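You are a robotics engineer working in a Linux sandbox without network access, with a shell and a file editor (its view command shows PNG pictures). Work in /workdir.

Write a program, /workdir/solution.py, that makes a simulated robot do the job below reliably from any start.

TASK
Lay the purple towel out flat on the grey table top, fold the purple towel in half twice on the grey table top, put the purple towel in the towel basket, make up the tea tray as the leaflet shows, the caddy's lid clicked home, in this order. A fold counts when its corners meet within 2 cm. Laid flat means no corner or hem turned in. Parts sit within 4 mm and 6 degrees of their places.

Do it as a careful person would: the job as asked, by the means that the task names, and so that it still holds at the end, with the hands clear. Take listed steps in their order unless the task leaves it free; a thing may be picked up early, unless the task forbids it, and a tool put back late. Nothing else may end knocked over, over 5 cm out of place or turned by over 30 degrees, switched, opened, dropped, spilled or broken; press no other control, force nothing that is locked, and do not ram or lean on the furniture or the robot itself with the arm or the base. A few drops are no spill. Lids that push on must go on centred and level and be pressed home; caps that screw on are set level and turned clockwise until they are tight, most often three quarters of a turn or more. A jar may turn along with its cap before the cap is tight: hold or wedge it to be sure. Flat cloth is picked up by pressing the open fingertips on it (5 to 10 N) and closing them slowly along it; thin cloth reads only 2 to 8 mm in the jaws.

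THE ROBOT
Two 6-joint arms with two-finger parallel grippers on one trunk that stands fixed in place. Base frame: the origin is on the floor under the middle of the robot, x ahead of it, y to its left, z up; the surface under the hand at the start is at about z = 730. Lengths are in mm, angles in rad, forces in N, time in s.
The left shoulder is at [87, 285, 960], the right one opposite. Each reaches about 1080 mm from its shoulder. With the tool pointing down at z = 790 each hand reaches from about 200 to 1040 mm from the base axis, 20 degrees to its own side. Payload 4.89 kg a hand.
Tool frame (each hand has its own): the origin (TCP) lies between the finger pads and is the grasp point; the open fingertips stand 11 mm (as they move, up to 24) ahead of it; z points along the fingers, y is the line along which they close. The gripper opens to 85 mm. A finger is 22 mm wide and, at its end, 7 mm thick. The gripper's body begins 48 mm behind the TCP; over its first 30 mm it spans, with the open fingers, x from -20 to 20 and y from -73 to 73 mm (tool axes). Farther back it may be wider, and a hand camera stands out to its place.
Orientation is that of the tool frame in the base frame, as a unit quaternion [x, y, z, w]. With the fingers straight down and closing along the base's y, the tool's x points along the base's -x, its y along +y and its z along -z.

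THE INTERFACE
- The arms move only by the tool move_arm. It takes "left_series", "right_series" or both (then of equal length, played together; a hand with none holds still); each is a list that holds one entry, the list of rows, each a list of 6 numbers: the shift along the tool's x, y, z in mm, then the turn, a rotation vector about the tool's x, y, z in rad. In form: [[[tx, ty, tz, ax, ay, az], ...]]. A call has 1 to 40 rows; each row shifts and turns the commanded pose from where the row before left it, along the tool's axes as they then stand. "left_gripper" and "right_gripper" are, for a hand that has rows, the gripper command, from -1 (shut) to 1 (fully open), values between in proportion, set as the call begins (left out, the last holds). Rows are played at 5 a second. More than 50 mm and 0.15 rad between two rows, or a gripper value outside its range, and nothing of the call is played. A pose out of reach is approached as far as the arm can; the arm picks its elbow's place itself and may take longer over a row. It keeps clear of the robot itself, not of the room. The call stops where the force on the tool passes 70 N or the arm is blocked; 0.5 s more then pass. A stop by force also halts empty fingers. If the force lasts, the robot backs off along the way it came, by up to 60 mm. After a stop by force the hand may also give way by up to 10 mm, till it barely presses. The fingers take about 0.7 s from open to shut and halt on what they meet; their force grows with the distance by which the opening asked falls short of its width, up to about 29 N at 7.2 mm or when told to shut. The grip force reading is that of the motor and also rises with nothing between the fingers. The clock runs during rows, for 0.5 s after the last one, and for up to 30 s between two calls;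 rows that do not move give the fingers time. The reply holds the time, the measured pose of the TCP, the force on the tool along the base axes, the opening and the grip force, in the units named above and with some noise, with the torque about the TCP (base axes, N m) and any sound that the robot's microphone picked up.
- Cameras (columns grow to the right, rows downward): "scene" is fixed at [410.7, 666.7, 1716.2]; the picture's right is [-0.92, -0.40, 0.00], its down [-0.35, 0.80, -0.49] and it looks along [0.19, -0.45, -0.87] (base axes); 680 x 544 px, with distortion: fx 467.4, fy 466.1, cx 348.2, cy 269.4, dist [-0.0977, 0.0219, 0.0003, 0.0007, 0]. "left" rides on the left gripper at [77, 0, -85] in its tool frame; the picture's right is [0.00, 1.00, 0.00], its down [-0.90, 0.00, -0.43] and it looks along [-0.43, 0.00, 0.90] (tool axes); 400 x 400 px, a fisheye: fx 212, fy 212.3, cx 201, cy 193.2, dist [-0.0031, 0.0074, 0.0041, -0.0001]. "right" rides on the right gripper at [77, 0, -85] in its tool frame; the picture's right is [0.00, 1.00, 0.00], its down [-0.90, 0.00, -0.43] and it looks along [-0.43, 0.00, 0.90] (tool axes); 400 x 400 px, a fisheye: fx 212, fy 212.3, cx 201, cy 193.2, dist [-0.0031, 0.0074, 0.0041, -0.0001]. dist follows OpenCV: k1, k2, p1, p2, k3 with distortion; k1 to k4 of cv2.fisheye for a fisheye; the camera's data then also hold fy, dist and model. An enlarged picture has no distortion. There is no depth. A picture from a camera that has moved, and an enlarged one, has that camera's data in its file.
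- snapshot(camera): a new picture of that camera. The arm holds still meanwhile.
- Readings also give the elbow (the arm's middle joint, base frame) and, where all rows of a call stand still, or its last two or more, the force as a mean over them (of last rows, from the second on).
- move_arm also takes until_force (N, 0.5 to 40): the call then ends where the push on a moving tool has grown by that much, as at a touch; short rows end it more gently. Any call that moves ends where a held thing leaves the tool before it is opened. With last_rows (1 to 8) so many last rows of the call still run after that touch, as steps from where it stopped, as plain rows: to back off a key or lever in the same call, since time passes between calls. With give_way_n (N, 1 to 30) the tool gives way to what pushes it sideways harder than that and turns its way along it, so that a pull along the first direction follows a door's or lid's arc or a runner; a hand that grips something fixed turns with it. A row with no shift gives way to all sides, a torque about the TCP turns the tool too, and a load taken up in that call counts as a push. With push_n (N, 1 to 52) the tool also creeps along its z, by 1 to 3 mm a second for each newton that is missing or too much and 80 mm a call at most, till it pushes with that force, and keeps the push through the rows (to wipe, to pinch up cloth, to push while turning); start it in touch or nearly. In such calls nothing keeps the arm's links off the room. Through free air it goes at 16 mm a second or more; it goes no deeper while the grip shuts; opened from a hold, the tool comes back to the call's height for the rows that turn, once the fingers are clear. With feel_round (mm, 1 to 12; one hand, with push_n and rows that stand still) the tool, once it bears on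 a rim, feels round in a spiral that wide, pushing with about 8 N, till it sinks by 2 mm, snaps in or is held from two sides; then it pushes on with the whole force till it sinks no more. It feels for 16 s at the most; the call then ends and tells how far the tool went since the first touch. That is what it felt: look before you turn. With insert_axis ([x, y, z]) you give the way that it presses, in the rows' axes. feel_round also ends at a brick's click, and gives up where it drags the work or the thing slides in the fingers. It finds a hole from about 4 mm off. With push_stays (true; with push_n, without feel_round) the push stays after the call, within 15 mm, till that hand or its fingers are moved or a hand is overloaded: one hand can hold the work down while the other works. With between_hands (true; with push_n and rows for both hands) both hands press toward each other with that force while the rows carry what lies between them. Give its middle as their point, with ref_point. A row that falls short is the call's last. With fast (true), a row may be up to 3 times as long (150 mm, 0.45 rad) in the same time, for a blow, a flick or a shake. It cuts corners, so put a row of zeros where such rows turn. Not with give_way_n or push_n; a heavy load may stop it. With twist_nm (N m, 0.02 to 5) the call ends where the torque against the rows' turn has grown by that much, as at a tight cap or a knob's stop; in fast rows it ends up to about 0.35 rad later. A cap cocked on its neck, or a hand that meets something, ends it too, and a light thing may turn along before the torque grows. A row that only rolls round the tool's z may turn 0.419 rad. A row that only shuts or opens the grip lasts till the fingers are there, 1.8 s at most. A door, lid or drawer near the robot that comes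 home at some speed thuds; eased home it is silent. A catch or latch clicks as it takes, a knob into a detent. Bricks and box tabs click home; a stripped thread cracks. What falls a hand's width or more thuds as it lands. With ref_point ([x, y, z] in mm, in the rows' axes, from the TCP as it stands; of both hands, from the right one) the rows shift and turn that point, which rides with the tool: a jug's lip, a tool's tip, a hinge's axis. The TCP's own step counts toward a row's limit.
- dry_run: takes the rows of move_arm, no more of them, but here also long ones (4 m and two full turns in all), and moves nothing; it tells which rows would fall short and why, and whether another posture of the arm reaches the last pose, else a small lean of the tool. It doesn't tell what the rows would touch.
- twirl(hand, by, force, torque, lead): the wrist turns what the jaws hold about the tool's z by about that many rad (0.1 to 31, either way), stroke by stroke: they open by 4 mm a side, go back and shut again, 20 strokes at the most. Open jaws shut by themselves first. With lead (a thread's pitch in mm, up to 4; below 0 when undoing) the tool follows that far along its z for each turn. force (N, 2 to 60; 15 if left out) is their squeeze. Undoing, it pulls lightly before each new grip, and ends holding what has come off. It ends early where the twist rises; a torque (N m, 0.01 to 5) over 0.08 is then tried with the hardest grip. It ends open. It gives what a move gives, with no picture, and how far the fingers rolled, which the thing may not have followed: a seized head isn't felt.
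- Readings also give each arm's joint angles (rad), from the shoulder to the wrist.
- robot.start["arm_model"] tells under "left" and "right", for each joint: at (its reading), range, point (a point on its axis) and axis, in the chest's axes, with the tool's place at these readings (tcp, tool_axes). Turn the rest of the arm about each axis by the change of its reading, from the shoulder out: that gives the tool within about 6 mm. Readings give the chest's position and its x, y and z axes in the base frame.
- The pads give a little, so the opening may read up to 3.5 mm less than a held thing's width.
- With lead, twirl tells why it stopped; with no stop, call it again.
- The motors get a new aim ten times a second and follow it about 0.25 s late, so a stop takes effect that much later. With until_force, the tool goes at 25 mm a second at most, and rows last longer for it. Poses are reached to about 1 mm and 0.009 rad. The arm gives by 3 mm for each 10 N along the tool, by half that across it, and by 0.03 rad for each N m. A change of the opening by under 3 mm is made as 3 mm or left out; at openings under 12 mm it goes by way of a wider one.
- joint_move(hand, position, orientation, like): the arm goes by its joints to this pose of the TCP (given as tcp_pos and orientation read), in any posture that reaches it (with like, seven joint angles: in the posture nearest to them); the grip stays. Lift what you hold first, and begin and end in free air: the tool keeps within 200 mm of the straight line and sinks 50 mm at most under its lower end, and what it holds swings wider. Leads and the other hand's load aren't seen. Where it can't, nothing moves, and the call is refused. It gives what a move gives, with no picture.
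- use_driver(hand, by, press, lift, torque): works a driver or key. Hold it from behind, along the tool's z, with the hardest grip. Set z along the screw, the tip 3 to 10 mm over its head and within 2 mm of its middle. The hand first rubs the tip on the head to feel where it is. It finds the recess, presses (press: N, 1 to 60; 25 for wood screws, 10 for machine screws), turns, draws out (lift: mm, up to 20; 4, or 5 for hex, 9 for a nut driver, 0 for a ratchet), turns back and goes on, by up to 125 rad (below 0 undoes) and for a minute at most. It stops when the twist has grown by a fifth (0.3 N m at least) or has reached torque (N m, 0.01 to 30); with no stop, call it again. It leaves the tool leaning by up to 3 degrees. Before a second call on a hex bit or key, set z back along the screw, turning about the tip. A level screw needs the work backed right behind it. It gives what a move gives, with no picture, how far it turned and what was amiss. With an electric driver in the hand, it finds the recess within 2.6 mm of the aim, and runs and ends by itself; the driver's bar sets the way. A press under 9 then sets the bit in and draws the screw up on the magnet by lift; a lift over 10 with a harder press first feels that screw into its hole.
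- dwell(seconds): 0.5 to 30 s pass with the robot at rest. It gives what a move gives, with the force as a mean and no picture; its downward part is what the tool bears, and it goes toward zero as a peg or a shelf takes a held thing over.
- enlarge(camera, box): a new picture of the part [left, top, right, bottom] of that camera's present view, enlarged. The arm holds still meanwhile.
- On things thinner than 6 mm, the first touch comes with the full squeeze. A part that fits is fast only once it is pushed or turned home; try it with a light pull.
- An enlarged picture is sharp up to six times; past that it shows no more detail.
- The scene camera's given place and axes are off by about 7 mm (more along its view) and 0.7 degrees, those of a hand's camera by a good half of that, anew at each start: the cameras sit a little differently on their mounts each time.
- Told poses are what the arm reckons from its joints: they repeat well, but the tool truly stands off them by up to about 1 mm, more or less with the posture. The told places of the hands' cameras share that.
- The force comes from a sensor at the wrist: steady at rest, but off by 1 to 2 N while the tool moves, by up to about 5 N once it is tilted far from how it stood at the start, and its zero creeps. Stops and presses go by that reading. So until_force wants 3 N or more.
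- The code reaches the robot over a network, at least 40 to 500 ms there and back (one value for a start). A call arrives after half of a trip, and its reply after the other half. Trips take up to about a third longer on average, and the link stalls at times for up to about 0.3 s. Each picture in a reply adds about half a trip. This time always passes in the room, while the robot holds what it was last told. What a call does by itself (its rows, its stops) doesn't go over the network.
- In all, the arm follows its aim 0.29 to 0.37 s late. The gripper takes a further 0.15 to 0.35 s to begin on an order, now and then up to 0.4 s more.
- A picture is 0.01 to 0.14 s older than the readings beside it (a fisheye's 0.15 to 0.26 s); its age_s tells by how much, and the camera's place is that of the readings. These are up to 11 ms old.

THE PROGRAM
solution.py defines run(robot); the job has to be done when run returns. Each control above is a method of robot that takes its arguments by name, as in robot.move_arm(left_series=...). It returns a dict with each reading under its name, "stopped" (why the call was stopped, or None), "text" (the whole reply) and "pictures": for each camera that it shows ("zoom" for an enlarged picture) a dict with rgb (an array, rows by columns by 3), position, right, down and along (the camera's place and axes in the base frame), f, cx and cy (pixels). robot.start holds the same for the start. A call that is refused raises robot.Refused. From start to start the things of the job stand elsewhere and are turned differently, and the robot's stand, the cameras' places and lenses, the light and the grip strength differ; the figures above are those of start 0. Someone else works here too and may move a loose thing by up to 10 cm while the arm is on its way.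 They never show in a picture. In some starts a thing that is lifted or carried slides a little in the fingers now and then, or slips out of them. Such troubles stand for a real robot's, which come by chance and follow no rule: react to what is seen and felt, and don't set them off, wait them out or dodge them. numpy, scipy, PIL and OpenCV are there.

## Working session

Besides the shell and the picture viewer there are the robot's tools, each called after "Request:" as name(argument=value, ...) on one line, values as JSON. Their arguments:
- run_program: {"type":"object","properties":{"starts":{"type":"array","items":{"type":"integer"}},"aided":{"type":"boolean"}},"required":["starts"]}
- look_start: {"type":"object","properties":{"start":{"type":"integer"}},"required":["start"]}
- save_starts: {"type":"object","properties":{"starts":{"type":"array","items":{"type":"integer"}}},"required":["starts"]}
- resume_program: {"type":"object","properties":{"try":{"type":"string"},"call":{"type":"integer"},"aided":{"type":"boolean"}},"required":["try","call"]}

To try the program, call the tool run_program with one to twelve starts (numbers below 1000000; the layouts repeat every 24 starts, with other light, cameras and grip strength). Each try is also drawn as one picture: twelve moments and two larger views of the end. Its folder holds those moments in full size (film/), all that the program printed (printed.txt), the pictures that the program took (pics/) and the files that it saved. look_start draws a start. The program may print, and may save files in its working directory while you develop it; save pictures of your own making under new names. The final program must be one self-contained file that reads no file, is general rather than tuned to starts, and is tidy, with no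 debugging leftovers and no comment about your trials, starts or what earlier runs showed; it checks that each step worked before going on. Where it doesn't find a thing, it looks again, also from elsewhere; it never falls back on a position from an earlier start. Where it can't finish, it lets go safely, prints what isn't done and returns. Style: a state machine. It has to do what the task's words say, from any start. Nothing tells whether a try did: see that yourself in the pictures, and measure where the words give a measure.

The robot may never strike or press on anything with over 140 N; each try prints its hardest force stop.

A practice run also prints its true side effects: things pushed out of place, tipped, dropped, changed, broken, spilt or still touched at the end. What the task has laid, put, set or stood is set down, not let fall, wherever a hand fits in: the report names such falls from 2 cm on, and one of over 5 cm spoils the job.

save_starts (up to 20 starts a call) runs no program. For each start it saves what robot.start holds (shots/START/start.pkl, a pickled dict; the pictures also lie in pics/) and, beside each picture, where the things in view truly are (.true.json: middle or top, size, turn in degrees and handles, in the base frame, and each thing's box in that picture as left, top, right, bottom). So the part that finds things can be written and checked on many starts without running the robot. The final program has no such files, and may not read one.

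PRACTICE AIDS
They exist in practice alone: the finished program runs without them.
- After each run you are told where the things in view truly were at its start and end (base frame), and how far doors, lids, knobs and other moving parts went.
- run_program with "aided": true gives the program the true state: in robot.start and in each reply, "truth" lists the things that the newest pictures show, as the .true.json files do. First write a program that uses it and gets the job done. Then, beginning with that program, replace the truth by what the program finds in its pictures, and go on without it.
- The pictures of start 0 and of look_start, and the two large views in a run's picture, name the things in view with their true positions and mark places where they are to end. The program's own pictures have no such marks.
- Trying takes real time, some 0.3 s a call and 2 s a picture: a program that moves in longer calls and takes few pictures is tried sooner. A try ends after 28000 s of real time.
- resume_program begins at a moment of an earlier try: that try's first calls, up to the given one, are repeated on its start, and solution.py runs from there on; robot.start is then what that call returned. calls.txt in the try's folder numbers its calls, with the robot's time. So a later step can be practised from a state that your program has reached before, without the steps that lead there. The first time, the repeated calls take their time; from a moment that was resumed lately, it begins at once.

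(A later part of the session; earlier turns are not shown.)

```bash
cd /workdir && cat src/d_plan.py src/e_parts.py src/dev.py exp/full.py exp/s3.py
```

```text
# ------------------------------------------------------------------ planning

LIFT = 115.0
UNROUND = ("teapot", "sweet")


@dataclass
class Grasp:
    """A way to hold a part: the tool's pose with the part at the origin."""

    pose: np.ndarray
    steady: bool
    cost: float = 0.0

    def at(self, place):
        return carried(self.pose, np.zeros(4), place)


@dataclass
class Move:
    part: Part
    side: str
    grasp: Grasp
    target: np.ndarray


def grasps(kind):
    """All ways to hold a kind of part. Only steady ones are exact enough for the tray."""
    build, found = BUILDS[kind], []
    if kind == "teapot":
        # It is wider than the jaws: they pinch its sloping shoulder, clear of handle and spout.
        for direction, flip in product((-135, *range(-50, 150, 15)), (1, -1)):
            tip = at_height(heading(direction) * 34, build.tip_z)
            found.append(Grasp(tip_pose(tip, build.width, direction - 90 * flip, 0, 28 * flip), True))
        return found
    yaws = (0, 180, 20, -20, 160, 200, 35, -35, 145, 215) if kind == "sweet" else range(0, 360, 15)
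    for yaw, lean in product(yaws, (0, 15, -15, 25, -25, 35, -35, 45, -45)):
        # The low corner of a leaning fingertip takes the place of its middle.
        sine = np.sin(np.radians(lean))
        tip = at_height(heading(yaw) * 6 * np.sign(lean), build.tip_z + 11 * abs(sine))
        askew = abs(wrap(yaw, 180)) if kind == "sweet" else 0
        for offset in ((-22, 0) if kind == "sweet" and not askew else (0,)):
            steady = not lean and (kind != "sweet" or offset < 0)
            found.append(Grasp(tip_pose(tip + [offset, 0, 0], build.width, yaw, lean), steady,
                               abs(lean) + 1.5 * askew + 5 * (offset < 0)))
    return found


def openings(kind):
    """How wide the jaws open to take a part and to let go of it."""
    width = BUILDS[kind].width
    taking, leaving = {"teapot": (20, 14), "sweet": (36, 7)}.get(kind, (22, 11))
    return min(width + taking, FULL_OPEN), width + leaving


class Planner:
    """Chooses the hand, the grasp and the spot for moving a part."""

    def __init__(self, rig, world):
        self.rig, self.world = rig, world

    def _cost(self, side, pose, width, discs, picking):
        """What a pose costs, or None if it is out of reach or too tight."""
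        arm = self.rig.arms[side]
        above = [shifted(pose, UP * LIFT)] + [backed_off(pose, LIFT)] * picking
        if not all(arm.reaches(each) for each in (pose, *above)):
            return None
        approach = (0, 25, 60) if picking and pose[4:].any() else (0,)
        gap = min(self.world.clearance(discs, backed_off(pose, back), width) for back in approach)
        return None if gap < 3 + 2 * picking else 0.08 * abs(arm.posture(pose)[2]) - 1.5 * min(gap, 18)

    def picks(self, part, place, discs, steady_only):
        """The ways to take a part from a place as (cost, hand, grasp), cheapest first."""
        found = []
        for side, grasp in product(SIDES, grasps(part.kind)):
            if grasp.steady or not steady_only:
                cost = self._cost(side, grasp.at(place), openings(part.kind)[0], discs, True)
                if cost is not None:
                    found.append((cost + grasp.cost, side, grasp))
        return sorted(found, key=lambda pick: pick[0])

    def _best_move(self, part, picks, target, discs):
        """The cheapest pick that can also put the part on a target; round parts may turn."""
        round_part = part.kind not in UNROUND
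        moves, tried = [], set()
        for pick_cost, side, grasp in picks:
            if round_part and (side, grasp.pose[4]) in tried:
                continue
            tried.add((side, grasp.pose[4]))
            for yaw in np.arange(0, 360, 10) if round_part else [target[3]]:
                place = np.array([*target[:3], yaw])
                cost = self._cost(side, grasp.at(place), openings(part.kind)[1], discs, False)
                if cost is not None:
                    turn = abs(wrap(yaw - part.place[3]))
                    moves.append((pick_cost + cost + 0.02 * turn, Move(part, side, grasp, place)))
            if moves and (round_part or len(moves) > 3):
                break
        return min(moves, key=lambda move: move[0], default=(0, None))[1]

    def to_seat(self, part, seat, start=None):
        discs = self.world.discs(without=part)
        return self._best_move(part, self.picks(part, part.place if start is None else start, discs, True), seat, discs)

    def to_spot(self, part, keep_out=None, seat=None):
        """A move to bare table, outside a region; if a seat is given, to where it is one move away."""
        world = self.world
        discs = world.discs(without=part)
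        picks = self.picks(part, part.place, discs, False)
        grid = np.mgrid[world.front:world.front + 500:20, world.right:world.left:20]
        spots = grid.reshape(2, -1).T
        radius = {"teapot": 92, "sweet": 42}.get(part.kind, 30)
        room = world.room(discs, spots) - radius
        usable = room > (12 if part.kind == "teapot" else 30)
        if keep_out is not None:
            usable &= keep_out(spots) > radius
        tray_arm = self.rig.arms[self.rig.nearer(world.tray)]
        stretch = np.linalg.norm(spots - tray_arm.base[:2], axis=1)
        costs = (np.linalg.norm(spots - part.place[:2], axis=1) * 0.3 - 2 * np.minimum(room, 48)
                 + 250 * (stretch > 880) + np.maximum(stretch - 780, 0))
        turns = sorted(range(-180, 180, 20), key=abs) if part.kind in UNROUND else [0]
        reach = {side: self.rig.arms[side].base[:2] for _, side, _ in picks}
        tried = []
        for spot_ in spots[usable][np.argsort(costs[usable])]:
            if (all(distance(spot_, base) > 1050 for base in reach.values())
                    or any(distance(spot_, other) < 35 for other in tried)):
                continue
            tried.append(spot_)
            for turn in turns:
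                target = np.array([*spot_, TABLE_Z, part.place[3] + turn])
                move = self._best_move(part, picks[:40], target, discs)
                if move and (seat is None or self.to_seat(part, seat, move.target)):
                    return move
            if len(tried) > 80:
                break
        return None


# --------------------------------------------------------------------- parts

class Mover:
    """Takes parts from one place to another."""

    def __init__(self, rig, world):
        self.rig, self.world = rig, world
        self.holding = None

    def locate(self, move):
        """Take a part's exact place from a picture made on the way to it."""
        rig, part, side = self.rig, move.part, move.side
        hover = backed_off(move.grasp.at(part.place), LIFT)
        rig.make_way(side, hover)
        rig.travel({side: hover}, grip=openings(part.kind)[0], wait=3)
        view = rig.picture(side, part.place[:3] + UP * 25, 110 if part.kind == "teapot" else 70)
        sightings = spot(view, part.kind, part.place, 16)
        found = sightings[0][0] if sightings else confirm(view, part.kind, part.place)
        if found is None:
            KEEP_FAIL(view, part.kind, part.place)
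            raise Trouble(f"the {part.kind} is not where it was")
        if part.kind not in UNROUND:
            found[3] = part.place[3]
        turn, part.place = abs(wrap(found[3] - part.place[3])), found
        if turn > 12:
            raise Replan(f"the {part.kind} is turned otherwise than was thought")

    def pick(self, move):
        rig, part, side = self.rig, move.part, move.side
        build = BUILDS[part.kind]
        for _ in range(2):
            self.locate(move)
            pose = move.grasp.at(part.place)
            rig.go(side, backed_off(pose, 55), wait=2)
            still = confirm(rig.picture(side, part.place[:3] + UP * 25, 70), part.kind, part.place, 6)
            if still is not None and distance(still, part.place) < 3:
                break
            NOTE("SECOND LOOK", part.kind, None if still is None else still[:2] - part.place[:2])
        if rig.go(side, pose, until_force=6):
            rig.go(side, backed_off(rig.pose(side), 50))
            raise Trouble(f"the fingers met something on the way to the {part.kind}")
        rig.settle(side, pose)
        rig.grip([side], 0, wait=5)
        if not build.fills(rig.width(side)):
            raise Trouble(f"the {part.kind} is not properly between the fingers")
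        self.holding = move
        rig.go(side, shifted(pose, UP * 25), speed=60)
        rig.go(side, with_height(pose, self.carry_height(move)))

    def carry_height(self, move):
        """The tool's height at which the part passes over all that is on the way."""
        discs = self.world.discs(without=move.part)
        near = segment_gap(discs, move.part.place, move.target) < discs[:, 2] + 170
        foot = discs[near, 3].max(initial=TABLE_Z + 64) + 16
        return max(foot, move.target[2] + 45) + move.grasp.pose[2]

    def carry(self, move):
        """Bring the part to where the camera sees past it onto its target."""
        pose = with_height(move.grasp.at(move.target), self.carry_height(move))
        aside = at_height(heading(pose[3]), 0.0)
        peek = next((each for each in (shifted(pose, aside * shift) for shift in (55, 30))
                     if not pose[4] and self.rig.arms[move.side].reaches(each)), pose)
        self.rig.make_way(move.side, peek)
        self.rig.go(move.side, peek, speed=170, wait=3)
        if not BUILDS[move.part.kind].fills(self.rig.width(move.side)):
            self.holding = None
            raise Trouble(f"the {move.part.kind} has slipped out")

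    def hold_now(self, move):
        """The grasp as it is by now: a part may have slid in the fingers."""
        side, kind = move.side, move.part.kind
        pose = self.rig.pose(side)
        expected = carried(np.zeros(6), move.grasp.pose, pose)[:4]
        middle = expected[:3] + UP * SHAPES[kind].outline[0, :, 2].mean()
        view = self.rig.picture(side, middle, 55)
        place, score, depth = view.fit(SHAPES[kind], expected, 10, 4 * (kind == "sweet"), 8)
        place[:3] += unit(middle - view.position) * depth
        NOTE("in hand", kind, turned(place[:3] - expected[:3], -pose[3]), place[3] - expected[3], depth, score, TRUE_OFF(kind, expected, pose))
        if score < 0.3 or distance(place, expected) < 3.5 + 1.5 * (kind == "sweet"):
            return move.grasp
        return Grasp(carried(pose, place, np.zeros(4)), True)

    def touch_down(self, side, pose, start=22.0):
        """Lower a part from above a pose until it touches. Gives how far above the pose that was."""
        rig = self.rig
        rig.go(side, shifted(pose, UP * start), speed=120)
        rig.settle(side, shifted(pose, UP * start))
        if not rig.go(side, shifted(pose, -UP * 8), speed=14, until_force=4):
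            raise Trouble("the part found nothing to stand on")
        return rig.pose(side)[2] - pose[2]

    def release(self, move, place):
        rig, side = self.rig, move.side
        rig.grip([side], openings(move.part.kind)[1], wait=4)
        self.holding = None
        move.part.place = np.array(place)
        pose = rig.pose(side)
        clear = backed_off(pose, 30) if move.part.kind == "teapot" else shifted(pose, UP * 30)
        rig.go(side, clear, speed=80)
        rig.go(side, with_height(clear, rig.SAFE_Z))

    def park(self, move):
        """Set a part on a bare spot of the table."""
        rig, side = self.rig, move.side
        self.pick(move)
        self.carry(move)
        view = rig.picture(side, move.target[:3], 80)
        if view.share("plain", move.target[:3] + ring(0, 34, 0, 60)) < 0.6:
            raise Trouble("the spot for a part is no longer free")
        self.set_down(move, move.target)

    def set_down(self, move, place):
        pose = move.grasp.at(place)
        self.rig.go(move.side, with_height(pose, self.rig.pose(move.side)[2]))
        NOTE("set down", move.part.kind, self.touch_down(move.side, pose))
        self.release(move, place)

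    def put_back(self):
        """After trouble, set a part that is still held back where it came from."""
        move = self.holding
        if move and BUILDS[move.part.kind].fills(self.rig.width(move.side)):
            here = self.rig.pose(move.side)
            self.rig.go(move.side, with_height(here, max(here[2], self.carry_height(move))), speed=80)
            self.set_down(move, move.part.place)
        self.holding = None

    def seat(self, move, step):
        """Set a part into its place on the tray."""
        rig, side = self.rig, move.side
        self.pick(move)
        self.carry(move)
        grasp = self.hold_now(move)
        socket = np.array([*move.target[:2], TABLE_Z + step.socket_z, self.world.tray[3]])
        view = rig.picture(side, socket[:3] + UP * SHAPES[step.socket].outline[0, :, 2].mean(), 65)
        socket = confirm(view, step.socket, socket)
        if socket is None:
            raise Trouble(f"the place for the {step.kind} is not where it was")
        NOTE("socket", step.socket, socket[:2] - move.target[:2])
        place = np.array([*socket[:2], *move.target[2:]])
        pose, snaps = grasp.at(place), rig.snaps
        if step.kind == "sweet":
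            # The teapot's handle overhangs this place: come down beside it and slide under.
            beside = shifted(pose, turned((0, -20, 17), place[3]))
            rig.go(side, with_height(beside, rig.pose(side)[2]))
            if rig.go(side, beside, shifted(pose, UP * 17), until_force=4):
                raise Trouble("the sweet met something on its way under the handle")
            early = self.touch_down(side, pose, 17)
        else:
            rig.go(side, with_height(pose, rig.pose(side)[2]))
            early = self.touch_down(side, pose, 42 if step.kind == "strainer" else 24)
        NOTE("seated", step.kind, early)
        if early > 2.5 and step.kind in ("caddy", "cup", "inner lid", "teapot lid"):
            # It stands on the rim of its place.
            rig.grip([side], 0, wait=4, push_n=8, feel_round=3)
            NOTE("felt", rig.pose(side)[:3] - pose[:3])
        if step.kind == "outer lid":
            self.press_home(side, snaps)
            NOTE("pressed", rig.pose(side)[2] - pose[2], rig.snaps - snaps)
        self.release(move, place)

    def press_home(self, side, snaps):
        """Press the held lid down until the microphone has heard more than so many snaps."""
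        for options in ({"push_n": 25}, {"push_n": 32, "feel_round": 3}):
            self.rig.grip([side], 0, wait=6, **options)
            if self.rig.snaps > snaps:
                return
        raise Trouble("the caddy's lid did not click")

    def slide_tray(self, shift):
        """Pull the empty tray sideways by its wall."""
        rig, world = self.rig, self.world
        side = rig.nearer(world.tray)
        quarter = max(range(4), key=lambda each: heading(world.tray[3] + 90 * each)[1] * shift)
        outward = world.tray[3] + 90 * quarter
        wall = at_height(world.tray[:2] + heading(outward) * (TRAY_HALF[quarter % 2] - 2), TABLE_Z + 13.5)
        pose = tip_pose(wall, 4, wrap(outward - 90, 180))
        rig.make_way(side, pose)
        rig.travel({side: shifted(pose, UP * 40)}, grip=22)
        if rig.go(side, pose, until_force=6):
            raise Trouble("the fingers met something on the way to the tray's wall")
        rig.grip([side], 0, wait=5)
        if not 1 < rig.width(side) < 9:
            raise Trouble("the tray's wall is not between the fingers")
        rig.go(side, shifted(pose, (0, shift, 1)), speed=50)
        rig.grip([side], 22)
        rig.go(side, shifted(rig.pose(side), UP * 40))
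        world.set_tray(world.tray + [0, shift, 0, 0])


# ======================= DEV ONLY =======================
import json, os, pickle, time, sys
def start_no():
    try: return int(os.getcwd().split('start')[-1])
    except Exception: return 0
LOG=open('log.txt','a') if 'runs' in os.getcwd() else sys.stdout
def log(*a):
    np.set_printoptions(precision=1,suppress=True,linewidth=200)
    print(*a,file=LOG,flush=True)
class Spy:
    """wraps robot: logs calls, keeps truth"""
    def __init__(s,robot):
        s.robot=robot; s.start=robot.start; s.Refused=robot.Refused; s.truth={}; s.n=0; s.note(robot.start); s.t0=time.time()
    def note(s,r):
        L=r.get('truth') or []
        for n in {t['name'] for t in L}:
            new=[t for t in L if t['name']==n]
            if n=='celadon cup' and len(new)==1 and n in s.truth:
                old=sorted(s.truth[n],key=lambda t:distance(t['centre'],new[0]['centre']))
                if len(old)==2: new=new+old[1:]
                elif distance(old[0]['centre'],new[0]['centre'])>50: new=new+old
            s.truth[n]=new
    def __getattr__(s,name):
        f=getattr(s.robot,name)
        def g(**k):
            r=f(**k); s.n+=1; s.note(r); s.last=r
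            if name=='move_arm':
                for h in SIDES:
                    if h+'_series' in k:
                        p=pose_from(r[h+'_tcp_pos'],Rotation.from_quat(r[h+'_orientation']).as_matrix())
                        log(f"   #{s.n} {r['clock']} {h[0]} {np.round(p,1).tolist()} F{r[h+'_contact_force']} w{r[h+'_grip_width']} g{r[h+'_grip_force']} j{r[h+'_joint angles'][6]*57.3:.0f}",{a:b for a,b in k.items() if not a.endswith(('series','gripper'))} or '',(r['stopped'] or '')[:90],[l[:300] for l in r['text'].split('\n') if l.split(':')[0] not in r] or '')
            else: log(f'   #{s.n} {name} {k}')
            return r
        return g
def keep(name,view,**extra):
    with open(name+'.pkl','wb') as f: pickle.dump(dict(picture={k:v for k,v in view.picture.items() if k!='rgb'},png=cv2.imencode('.png',view.rgb)[1],**extra),f)
def NOTE(*a): log('  *',*[round(float(x),2) if isinstance(x,(float,np.floating)) else x for x in a])
NAMES={'teapot':'clay teapot','strainer':'tea strainer','teapot lid':'clay teapot lid','caddy':'copper caddy','inner lid':'inner caddy lid','outer lid':'outer caddy lid','cup':'celadon cup','sweet':'wrapped sweet','tray':'lacquer tea tray','basket':'towel basket'}
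def true_place(spy,kind,near):
    L=spy.truth.get(NAMES[kind])
    if not L: return None
    t=min(L,key=lambda t:distance(t['centre'],near)); c=np.array(t['centre'][:2],float)
    if kind=='teapot': c-=turned([-10,-21.5],t['yaw'])
    return np.array([*c,t['foot_top_z'][0],t['yaw'],t['tilt']])
KN=[0]
def KEEP(view,outline): KN[0]+=1; keep(f'towel{KN[0]}',view,outline=outline,grey=view.grey,position=view.position,axes=view.axes)
TUNES={}
def TUNE(k,v): return TUNES.get(k,v)
def towel_truth(spy,label):
    t=spy.truth['purple towel'][0]; k=np.array(t['own_corners']); log('TOWEL',label,k.astype(int).tolist(),t['lies_open'],t['top_z']); return k
def world_errors(spy,world):
    for kind,p in [('tray',world.tray),('basket',world.basket)]+[(q.kind,q.place) for q in world.parts]:
        t=true_place(spy,kind,p)
        if t is not None: log('  err',kind,p,t[:2]-p[:2],round(wrap(t[3]-p[3],90 if kind=='basket' else 360),1) if kind in('tray','basket','teapot','sweet') else '')
def dump_state(job,name='state.pkl'):
    w=job.world; d={k:v for k,v in vars(w).items() if k!='parts'}
    d['parts']=[(p.kind,p.place,None if p.step is None else [i for i,s in enumerate(LEAFLET) if s is p.step][0]) for p in w.parts]
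    pickle.dump((d,job.rig.mounts,job.rig.greys,job.towel.zone,job.tray_home,job.towel.folds,job.stowed,job.corners),open(name,'wb'))
def load_state(job,state):
    d,job.rig.mounts,job.rig.greys,job.towel.zone,job.tray_home,job.towel.folds,job.stowed,job.corners=state
    vars(job.world).update(d); job.world.parts=[Part(k,np.array(p),None if i is None else LEAFLET[i]) for k,p,i in d['parts']]
    job.rig.arms['right'].right_limit=job.world.right+30; job.surveyor.calibrated=set(SIDES)

SPY=[None]
def spread_of(k): return max(distance(a,b) for a in k for b in k)
def STATE(job,state):
    spy=SPY[0]; log(f'=== {state} call {spy.n} real {time.time()-spy.t0:.0f}')
    if job.world.tray is not None:
        try: dump_state(job,f'state{spy.n}.pkl')
        except Exception as e: log('dump',e)
def JUDGED(job):
    spy=SPY[0]
    if 'purple towel' in spy.truth:
        t=spy.truth['purple towel'][0]; k=np.array(t['own_corners'])
        log('TOWEL folds',job.towel.folds,'ok' if job.corners is not None else 'BAD','spread %.0f'%spread_of(k),k.astype(int).tolist(),t['lies_open'],t['top_z'])
def KEEP_PART(view,part,seat,found):
    KN[0]+=1; spy=SPY[0]; t=true_place(spy,part.kind,seat); tt=true_place(spy,'tray',seat)
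    keep(f'part{KN[0]}',view,kind=part.kind,seat=seat,found=found,true=t,grey=view.grey,position=view.position,axes=view.axes)
    if t is not None and tt is not None:
        s=local_point(tt[:4],(*part.step.seat,0)); log('PART',part.kind,'true off',t[:2]-s[:2],'z',t[2],'yaw',round(wrap(t[3]-tt[3]),1),'tilt',t[4],'tray err',tt[:2]-SPY[1].world.tray[:2])
def resumed(robot):
    spy=Spy(robot); spy.n=CALL0
    pics={h:spy.snapshot(camera=h)['pictures'][h] for h in SIDES}
    r=spy.move_arm(left_series=[[[0.]*6]],right_series=[[[0.]*6]])
    spy.start={**r,'pictures':pics,'arm_model':MODEL}
    job=Job(spy); SPY[:]=[spy,job]; load_state(job,SAVED); return spy,job
def dev_run(robot,at=None):
    import traceback
    if at: spy,job=resumed(robot)
    else: spy=Spy(robot); job=Job(spy); SPY[:]=[spy,job]
    job.MOST_VISITS={**job.MOST_VISITS,'survey':TUNE('surveys',5)}
    try: job.run(*([at] if at else []))
    except Exception: log(traceback.format_exc()); print(traceback.format_exc())
    log('real',time.time()-spy.t0)
def KEEP_FAIL(view,kind,place):
    KN[0]+=1; keep(f'fail{KN[0]}',view,kind=kind,place=place,grey=view.grey,position=view.position,axes=view.axes); log('saved fail',KN[0])
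def TRUE_OFF(kind,expected,pose):
    t=true_place(SPY[0],kind,expected)
    return '' if t is None else ('true',turned(t[:3]-expected[:3],-pose[3]),'tilt',t[4])

def shot(spy,side,name,target=None,radius=60):
    rig=SPY[1].rig
    v=rig.picture(side,np.array(target,float),radius); cv2.imwrite(name+'.png',np.ascontiguousarray(v.rgb[...,::-1])); return v
def rel(spy,label):
    t=spy.truth['purple towel'][0]; k=np.array(t['own_corners'])
    log('CORNERS',label,'spread %.0f'%spread_of(k),k[0].astype(int).tolist(),(k[1:]-k[0]).astype(int).tolist(),t['lies_open'],t['top_z'],'mid',t['centre']); return k
def peek(spy,label):
    spy.snapshot(camera='scene'); return rel(spy,label)
def watch(side,target,az,dist,elev):
    rig=SPY[1].rig
    cam=np.array(target,float)-dist*np.array([*(heading(az)*np.cos(np.radians(elev))),-np.sin(np.radians(elev))])
    pose=np.array([*cam,az,90-elev-25.5,0]); pose=shifted(pose,-tool_axes(pose)@CAMERA_ON_TOOL)
    log('watch',pose,rig.arms[side].reaches(pose)); rig.travel({side:pose},grip=85,wait=3)
def run(robot):
    TUNES.update(surveys=4)
    dev_run(robot)
V=dict(width=68,inset=50,thick=12,maxtilt=0.52,push=17,slide=True,land=25,watch=True)
def run(robot):
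    import traceback
    spy,job=resumed(robot); rig,T,w=job.rig,job.towel,job.world; k=job.corners; S='right'; log(V)
    def sh(n,c,r):
        if V['watch'] and n in('a1','a3','a4','a5'): shot(spy,'left',n,c,r)
    try:
        az=10
        rig.rest('left')
        mid=k.mean(0); half=distance(k[0],mid); rel(spy,'pad') if 'purple towel' in spy.truth else 0
        goal=T.zone+[-10,-70]; h=heading(az); corner=goal-h*half
        pose=tip_pose(at_height(mid,735.),74,bearing(mid-k[0]))
        rig.travel({S:shifted(pose,UP*35)},grip=74)
        rig.go(S,pose,until_force=4)
        here=rig.pose(S)
        rig.go(S,np.array([*goal,here[2],az,0,0]),speed=50,push_n=6,wait=1)
        rig.go(S,shifted(rig.pose(S),UP*60),grip=85); peek(spy,'slid'); log('wanted',corner)
        c=at_height(corner+h*30,750.)
        if V['watch']: watch('left',c,-80,280,15)
        W=V['width']
        def pose(o):
            tilt=np.arcsin(min(V['maxtilt'],V['thick']/(o+7)))
            middle=corner+h*(V['inset']-max(o,8)/2)
            return tip_pose(at_height(middle,TABLE_Z+(o/2+7)*np.sin(tilt)),o,az-90,0,np.degrees(tilt))
        T.approach({S:pose(W)},W,4,V['push']); sh('a1',c,70)
        O=W*np.array([1,0.72,0.5,0.3,0])
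        for i,(a,b) in enumerate(zip(O,O[1:])):
            step=(pose(b)-pose(a))*[1,1,0,1,1,1]
            rig.go(S,rig.pose(S)+step,speed=np.linalg.norm(step[:2])*1.7,grip=b,wait=1,push_n=V['push']); sh(f'a{2+i}',c,70)
        rel(spy,'gripped')
        def P(point,z,tilt,A=az,width=12): return tip_pose(at_height(point,float(z)),width,A-90,0,tilt)
        g=corner+h*V['inset']; L=V['land']
        rig.go(S,*[P(g+h*f,738+z,t) for f,z,t in ((3,20,30),(10,60,L),(30,130,L),(40,240,L))],speed=100,wait=3)
        sh('a6',at_height(g+h*60,880.),170); peek(spy,'hanging')
        A=w.basket[3]+45; end=w.basket[:2]-heading(A)*(113-V['inset']+5)
        path=[P(end+heading(A)*f,z,L,A) for f,z in ((160,982),(160,900),(125,850),(80,805),(40,772),(0,752))]
        log([rig.arms[S].reaches(p) for p in path],[round(w.clearance(w.discs(without='towel'),p,30)) for p in path])
        rig.go(S,path[0],speed=130,wait=3)
        c=at_height(w.basket[:2],800.)
        rig.go(S,*path[1:],speed=80,wait=1)
        peek(spy,'landed')
        rig.grip([S],30); p=backed_off(rig.pose(S),55); rig.go(S,p,shifted(p,UP*60),speed=60); sh('a12',c,160)
        v=T.look(w.basket[:2]); cv2.imwrite('a13.png',np.ascontiguousarray(v.rgb[...,::-1])); rel(spy,'FINAL'); log(T.tidy_corners(v),T.overhang())
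    except Exception: log(traceback.format_exc())
    log('real',time.time()-spy.t0)
```

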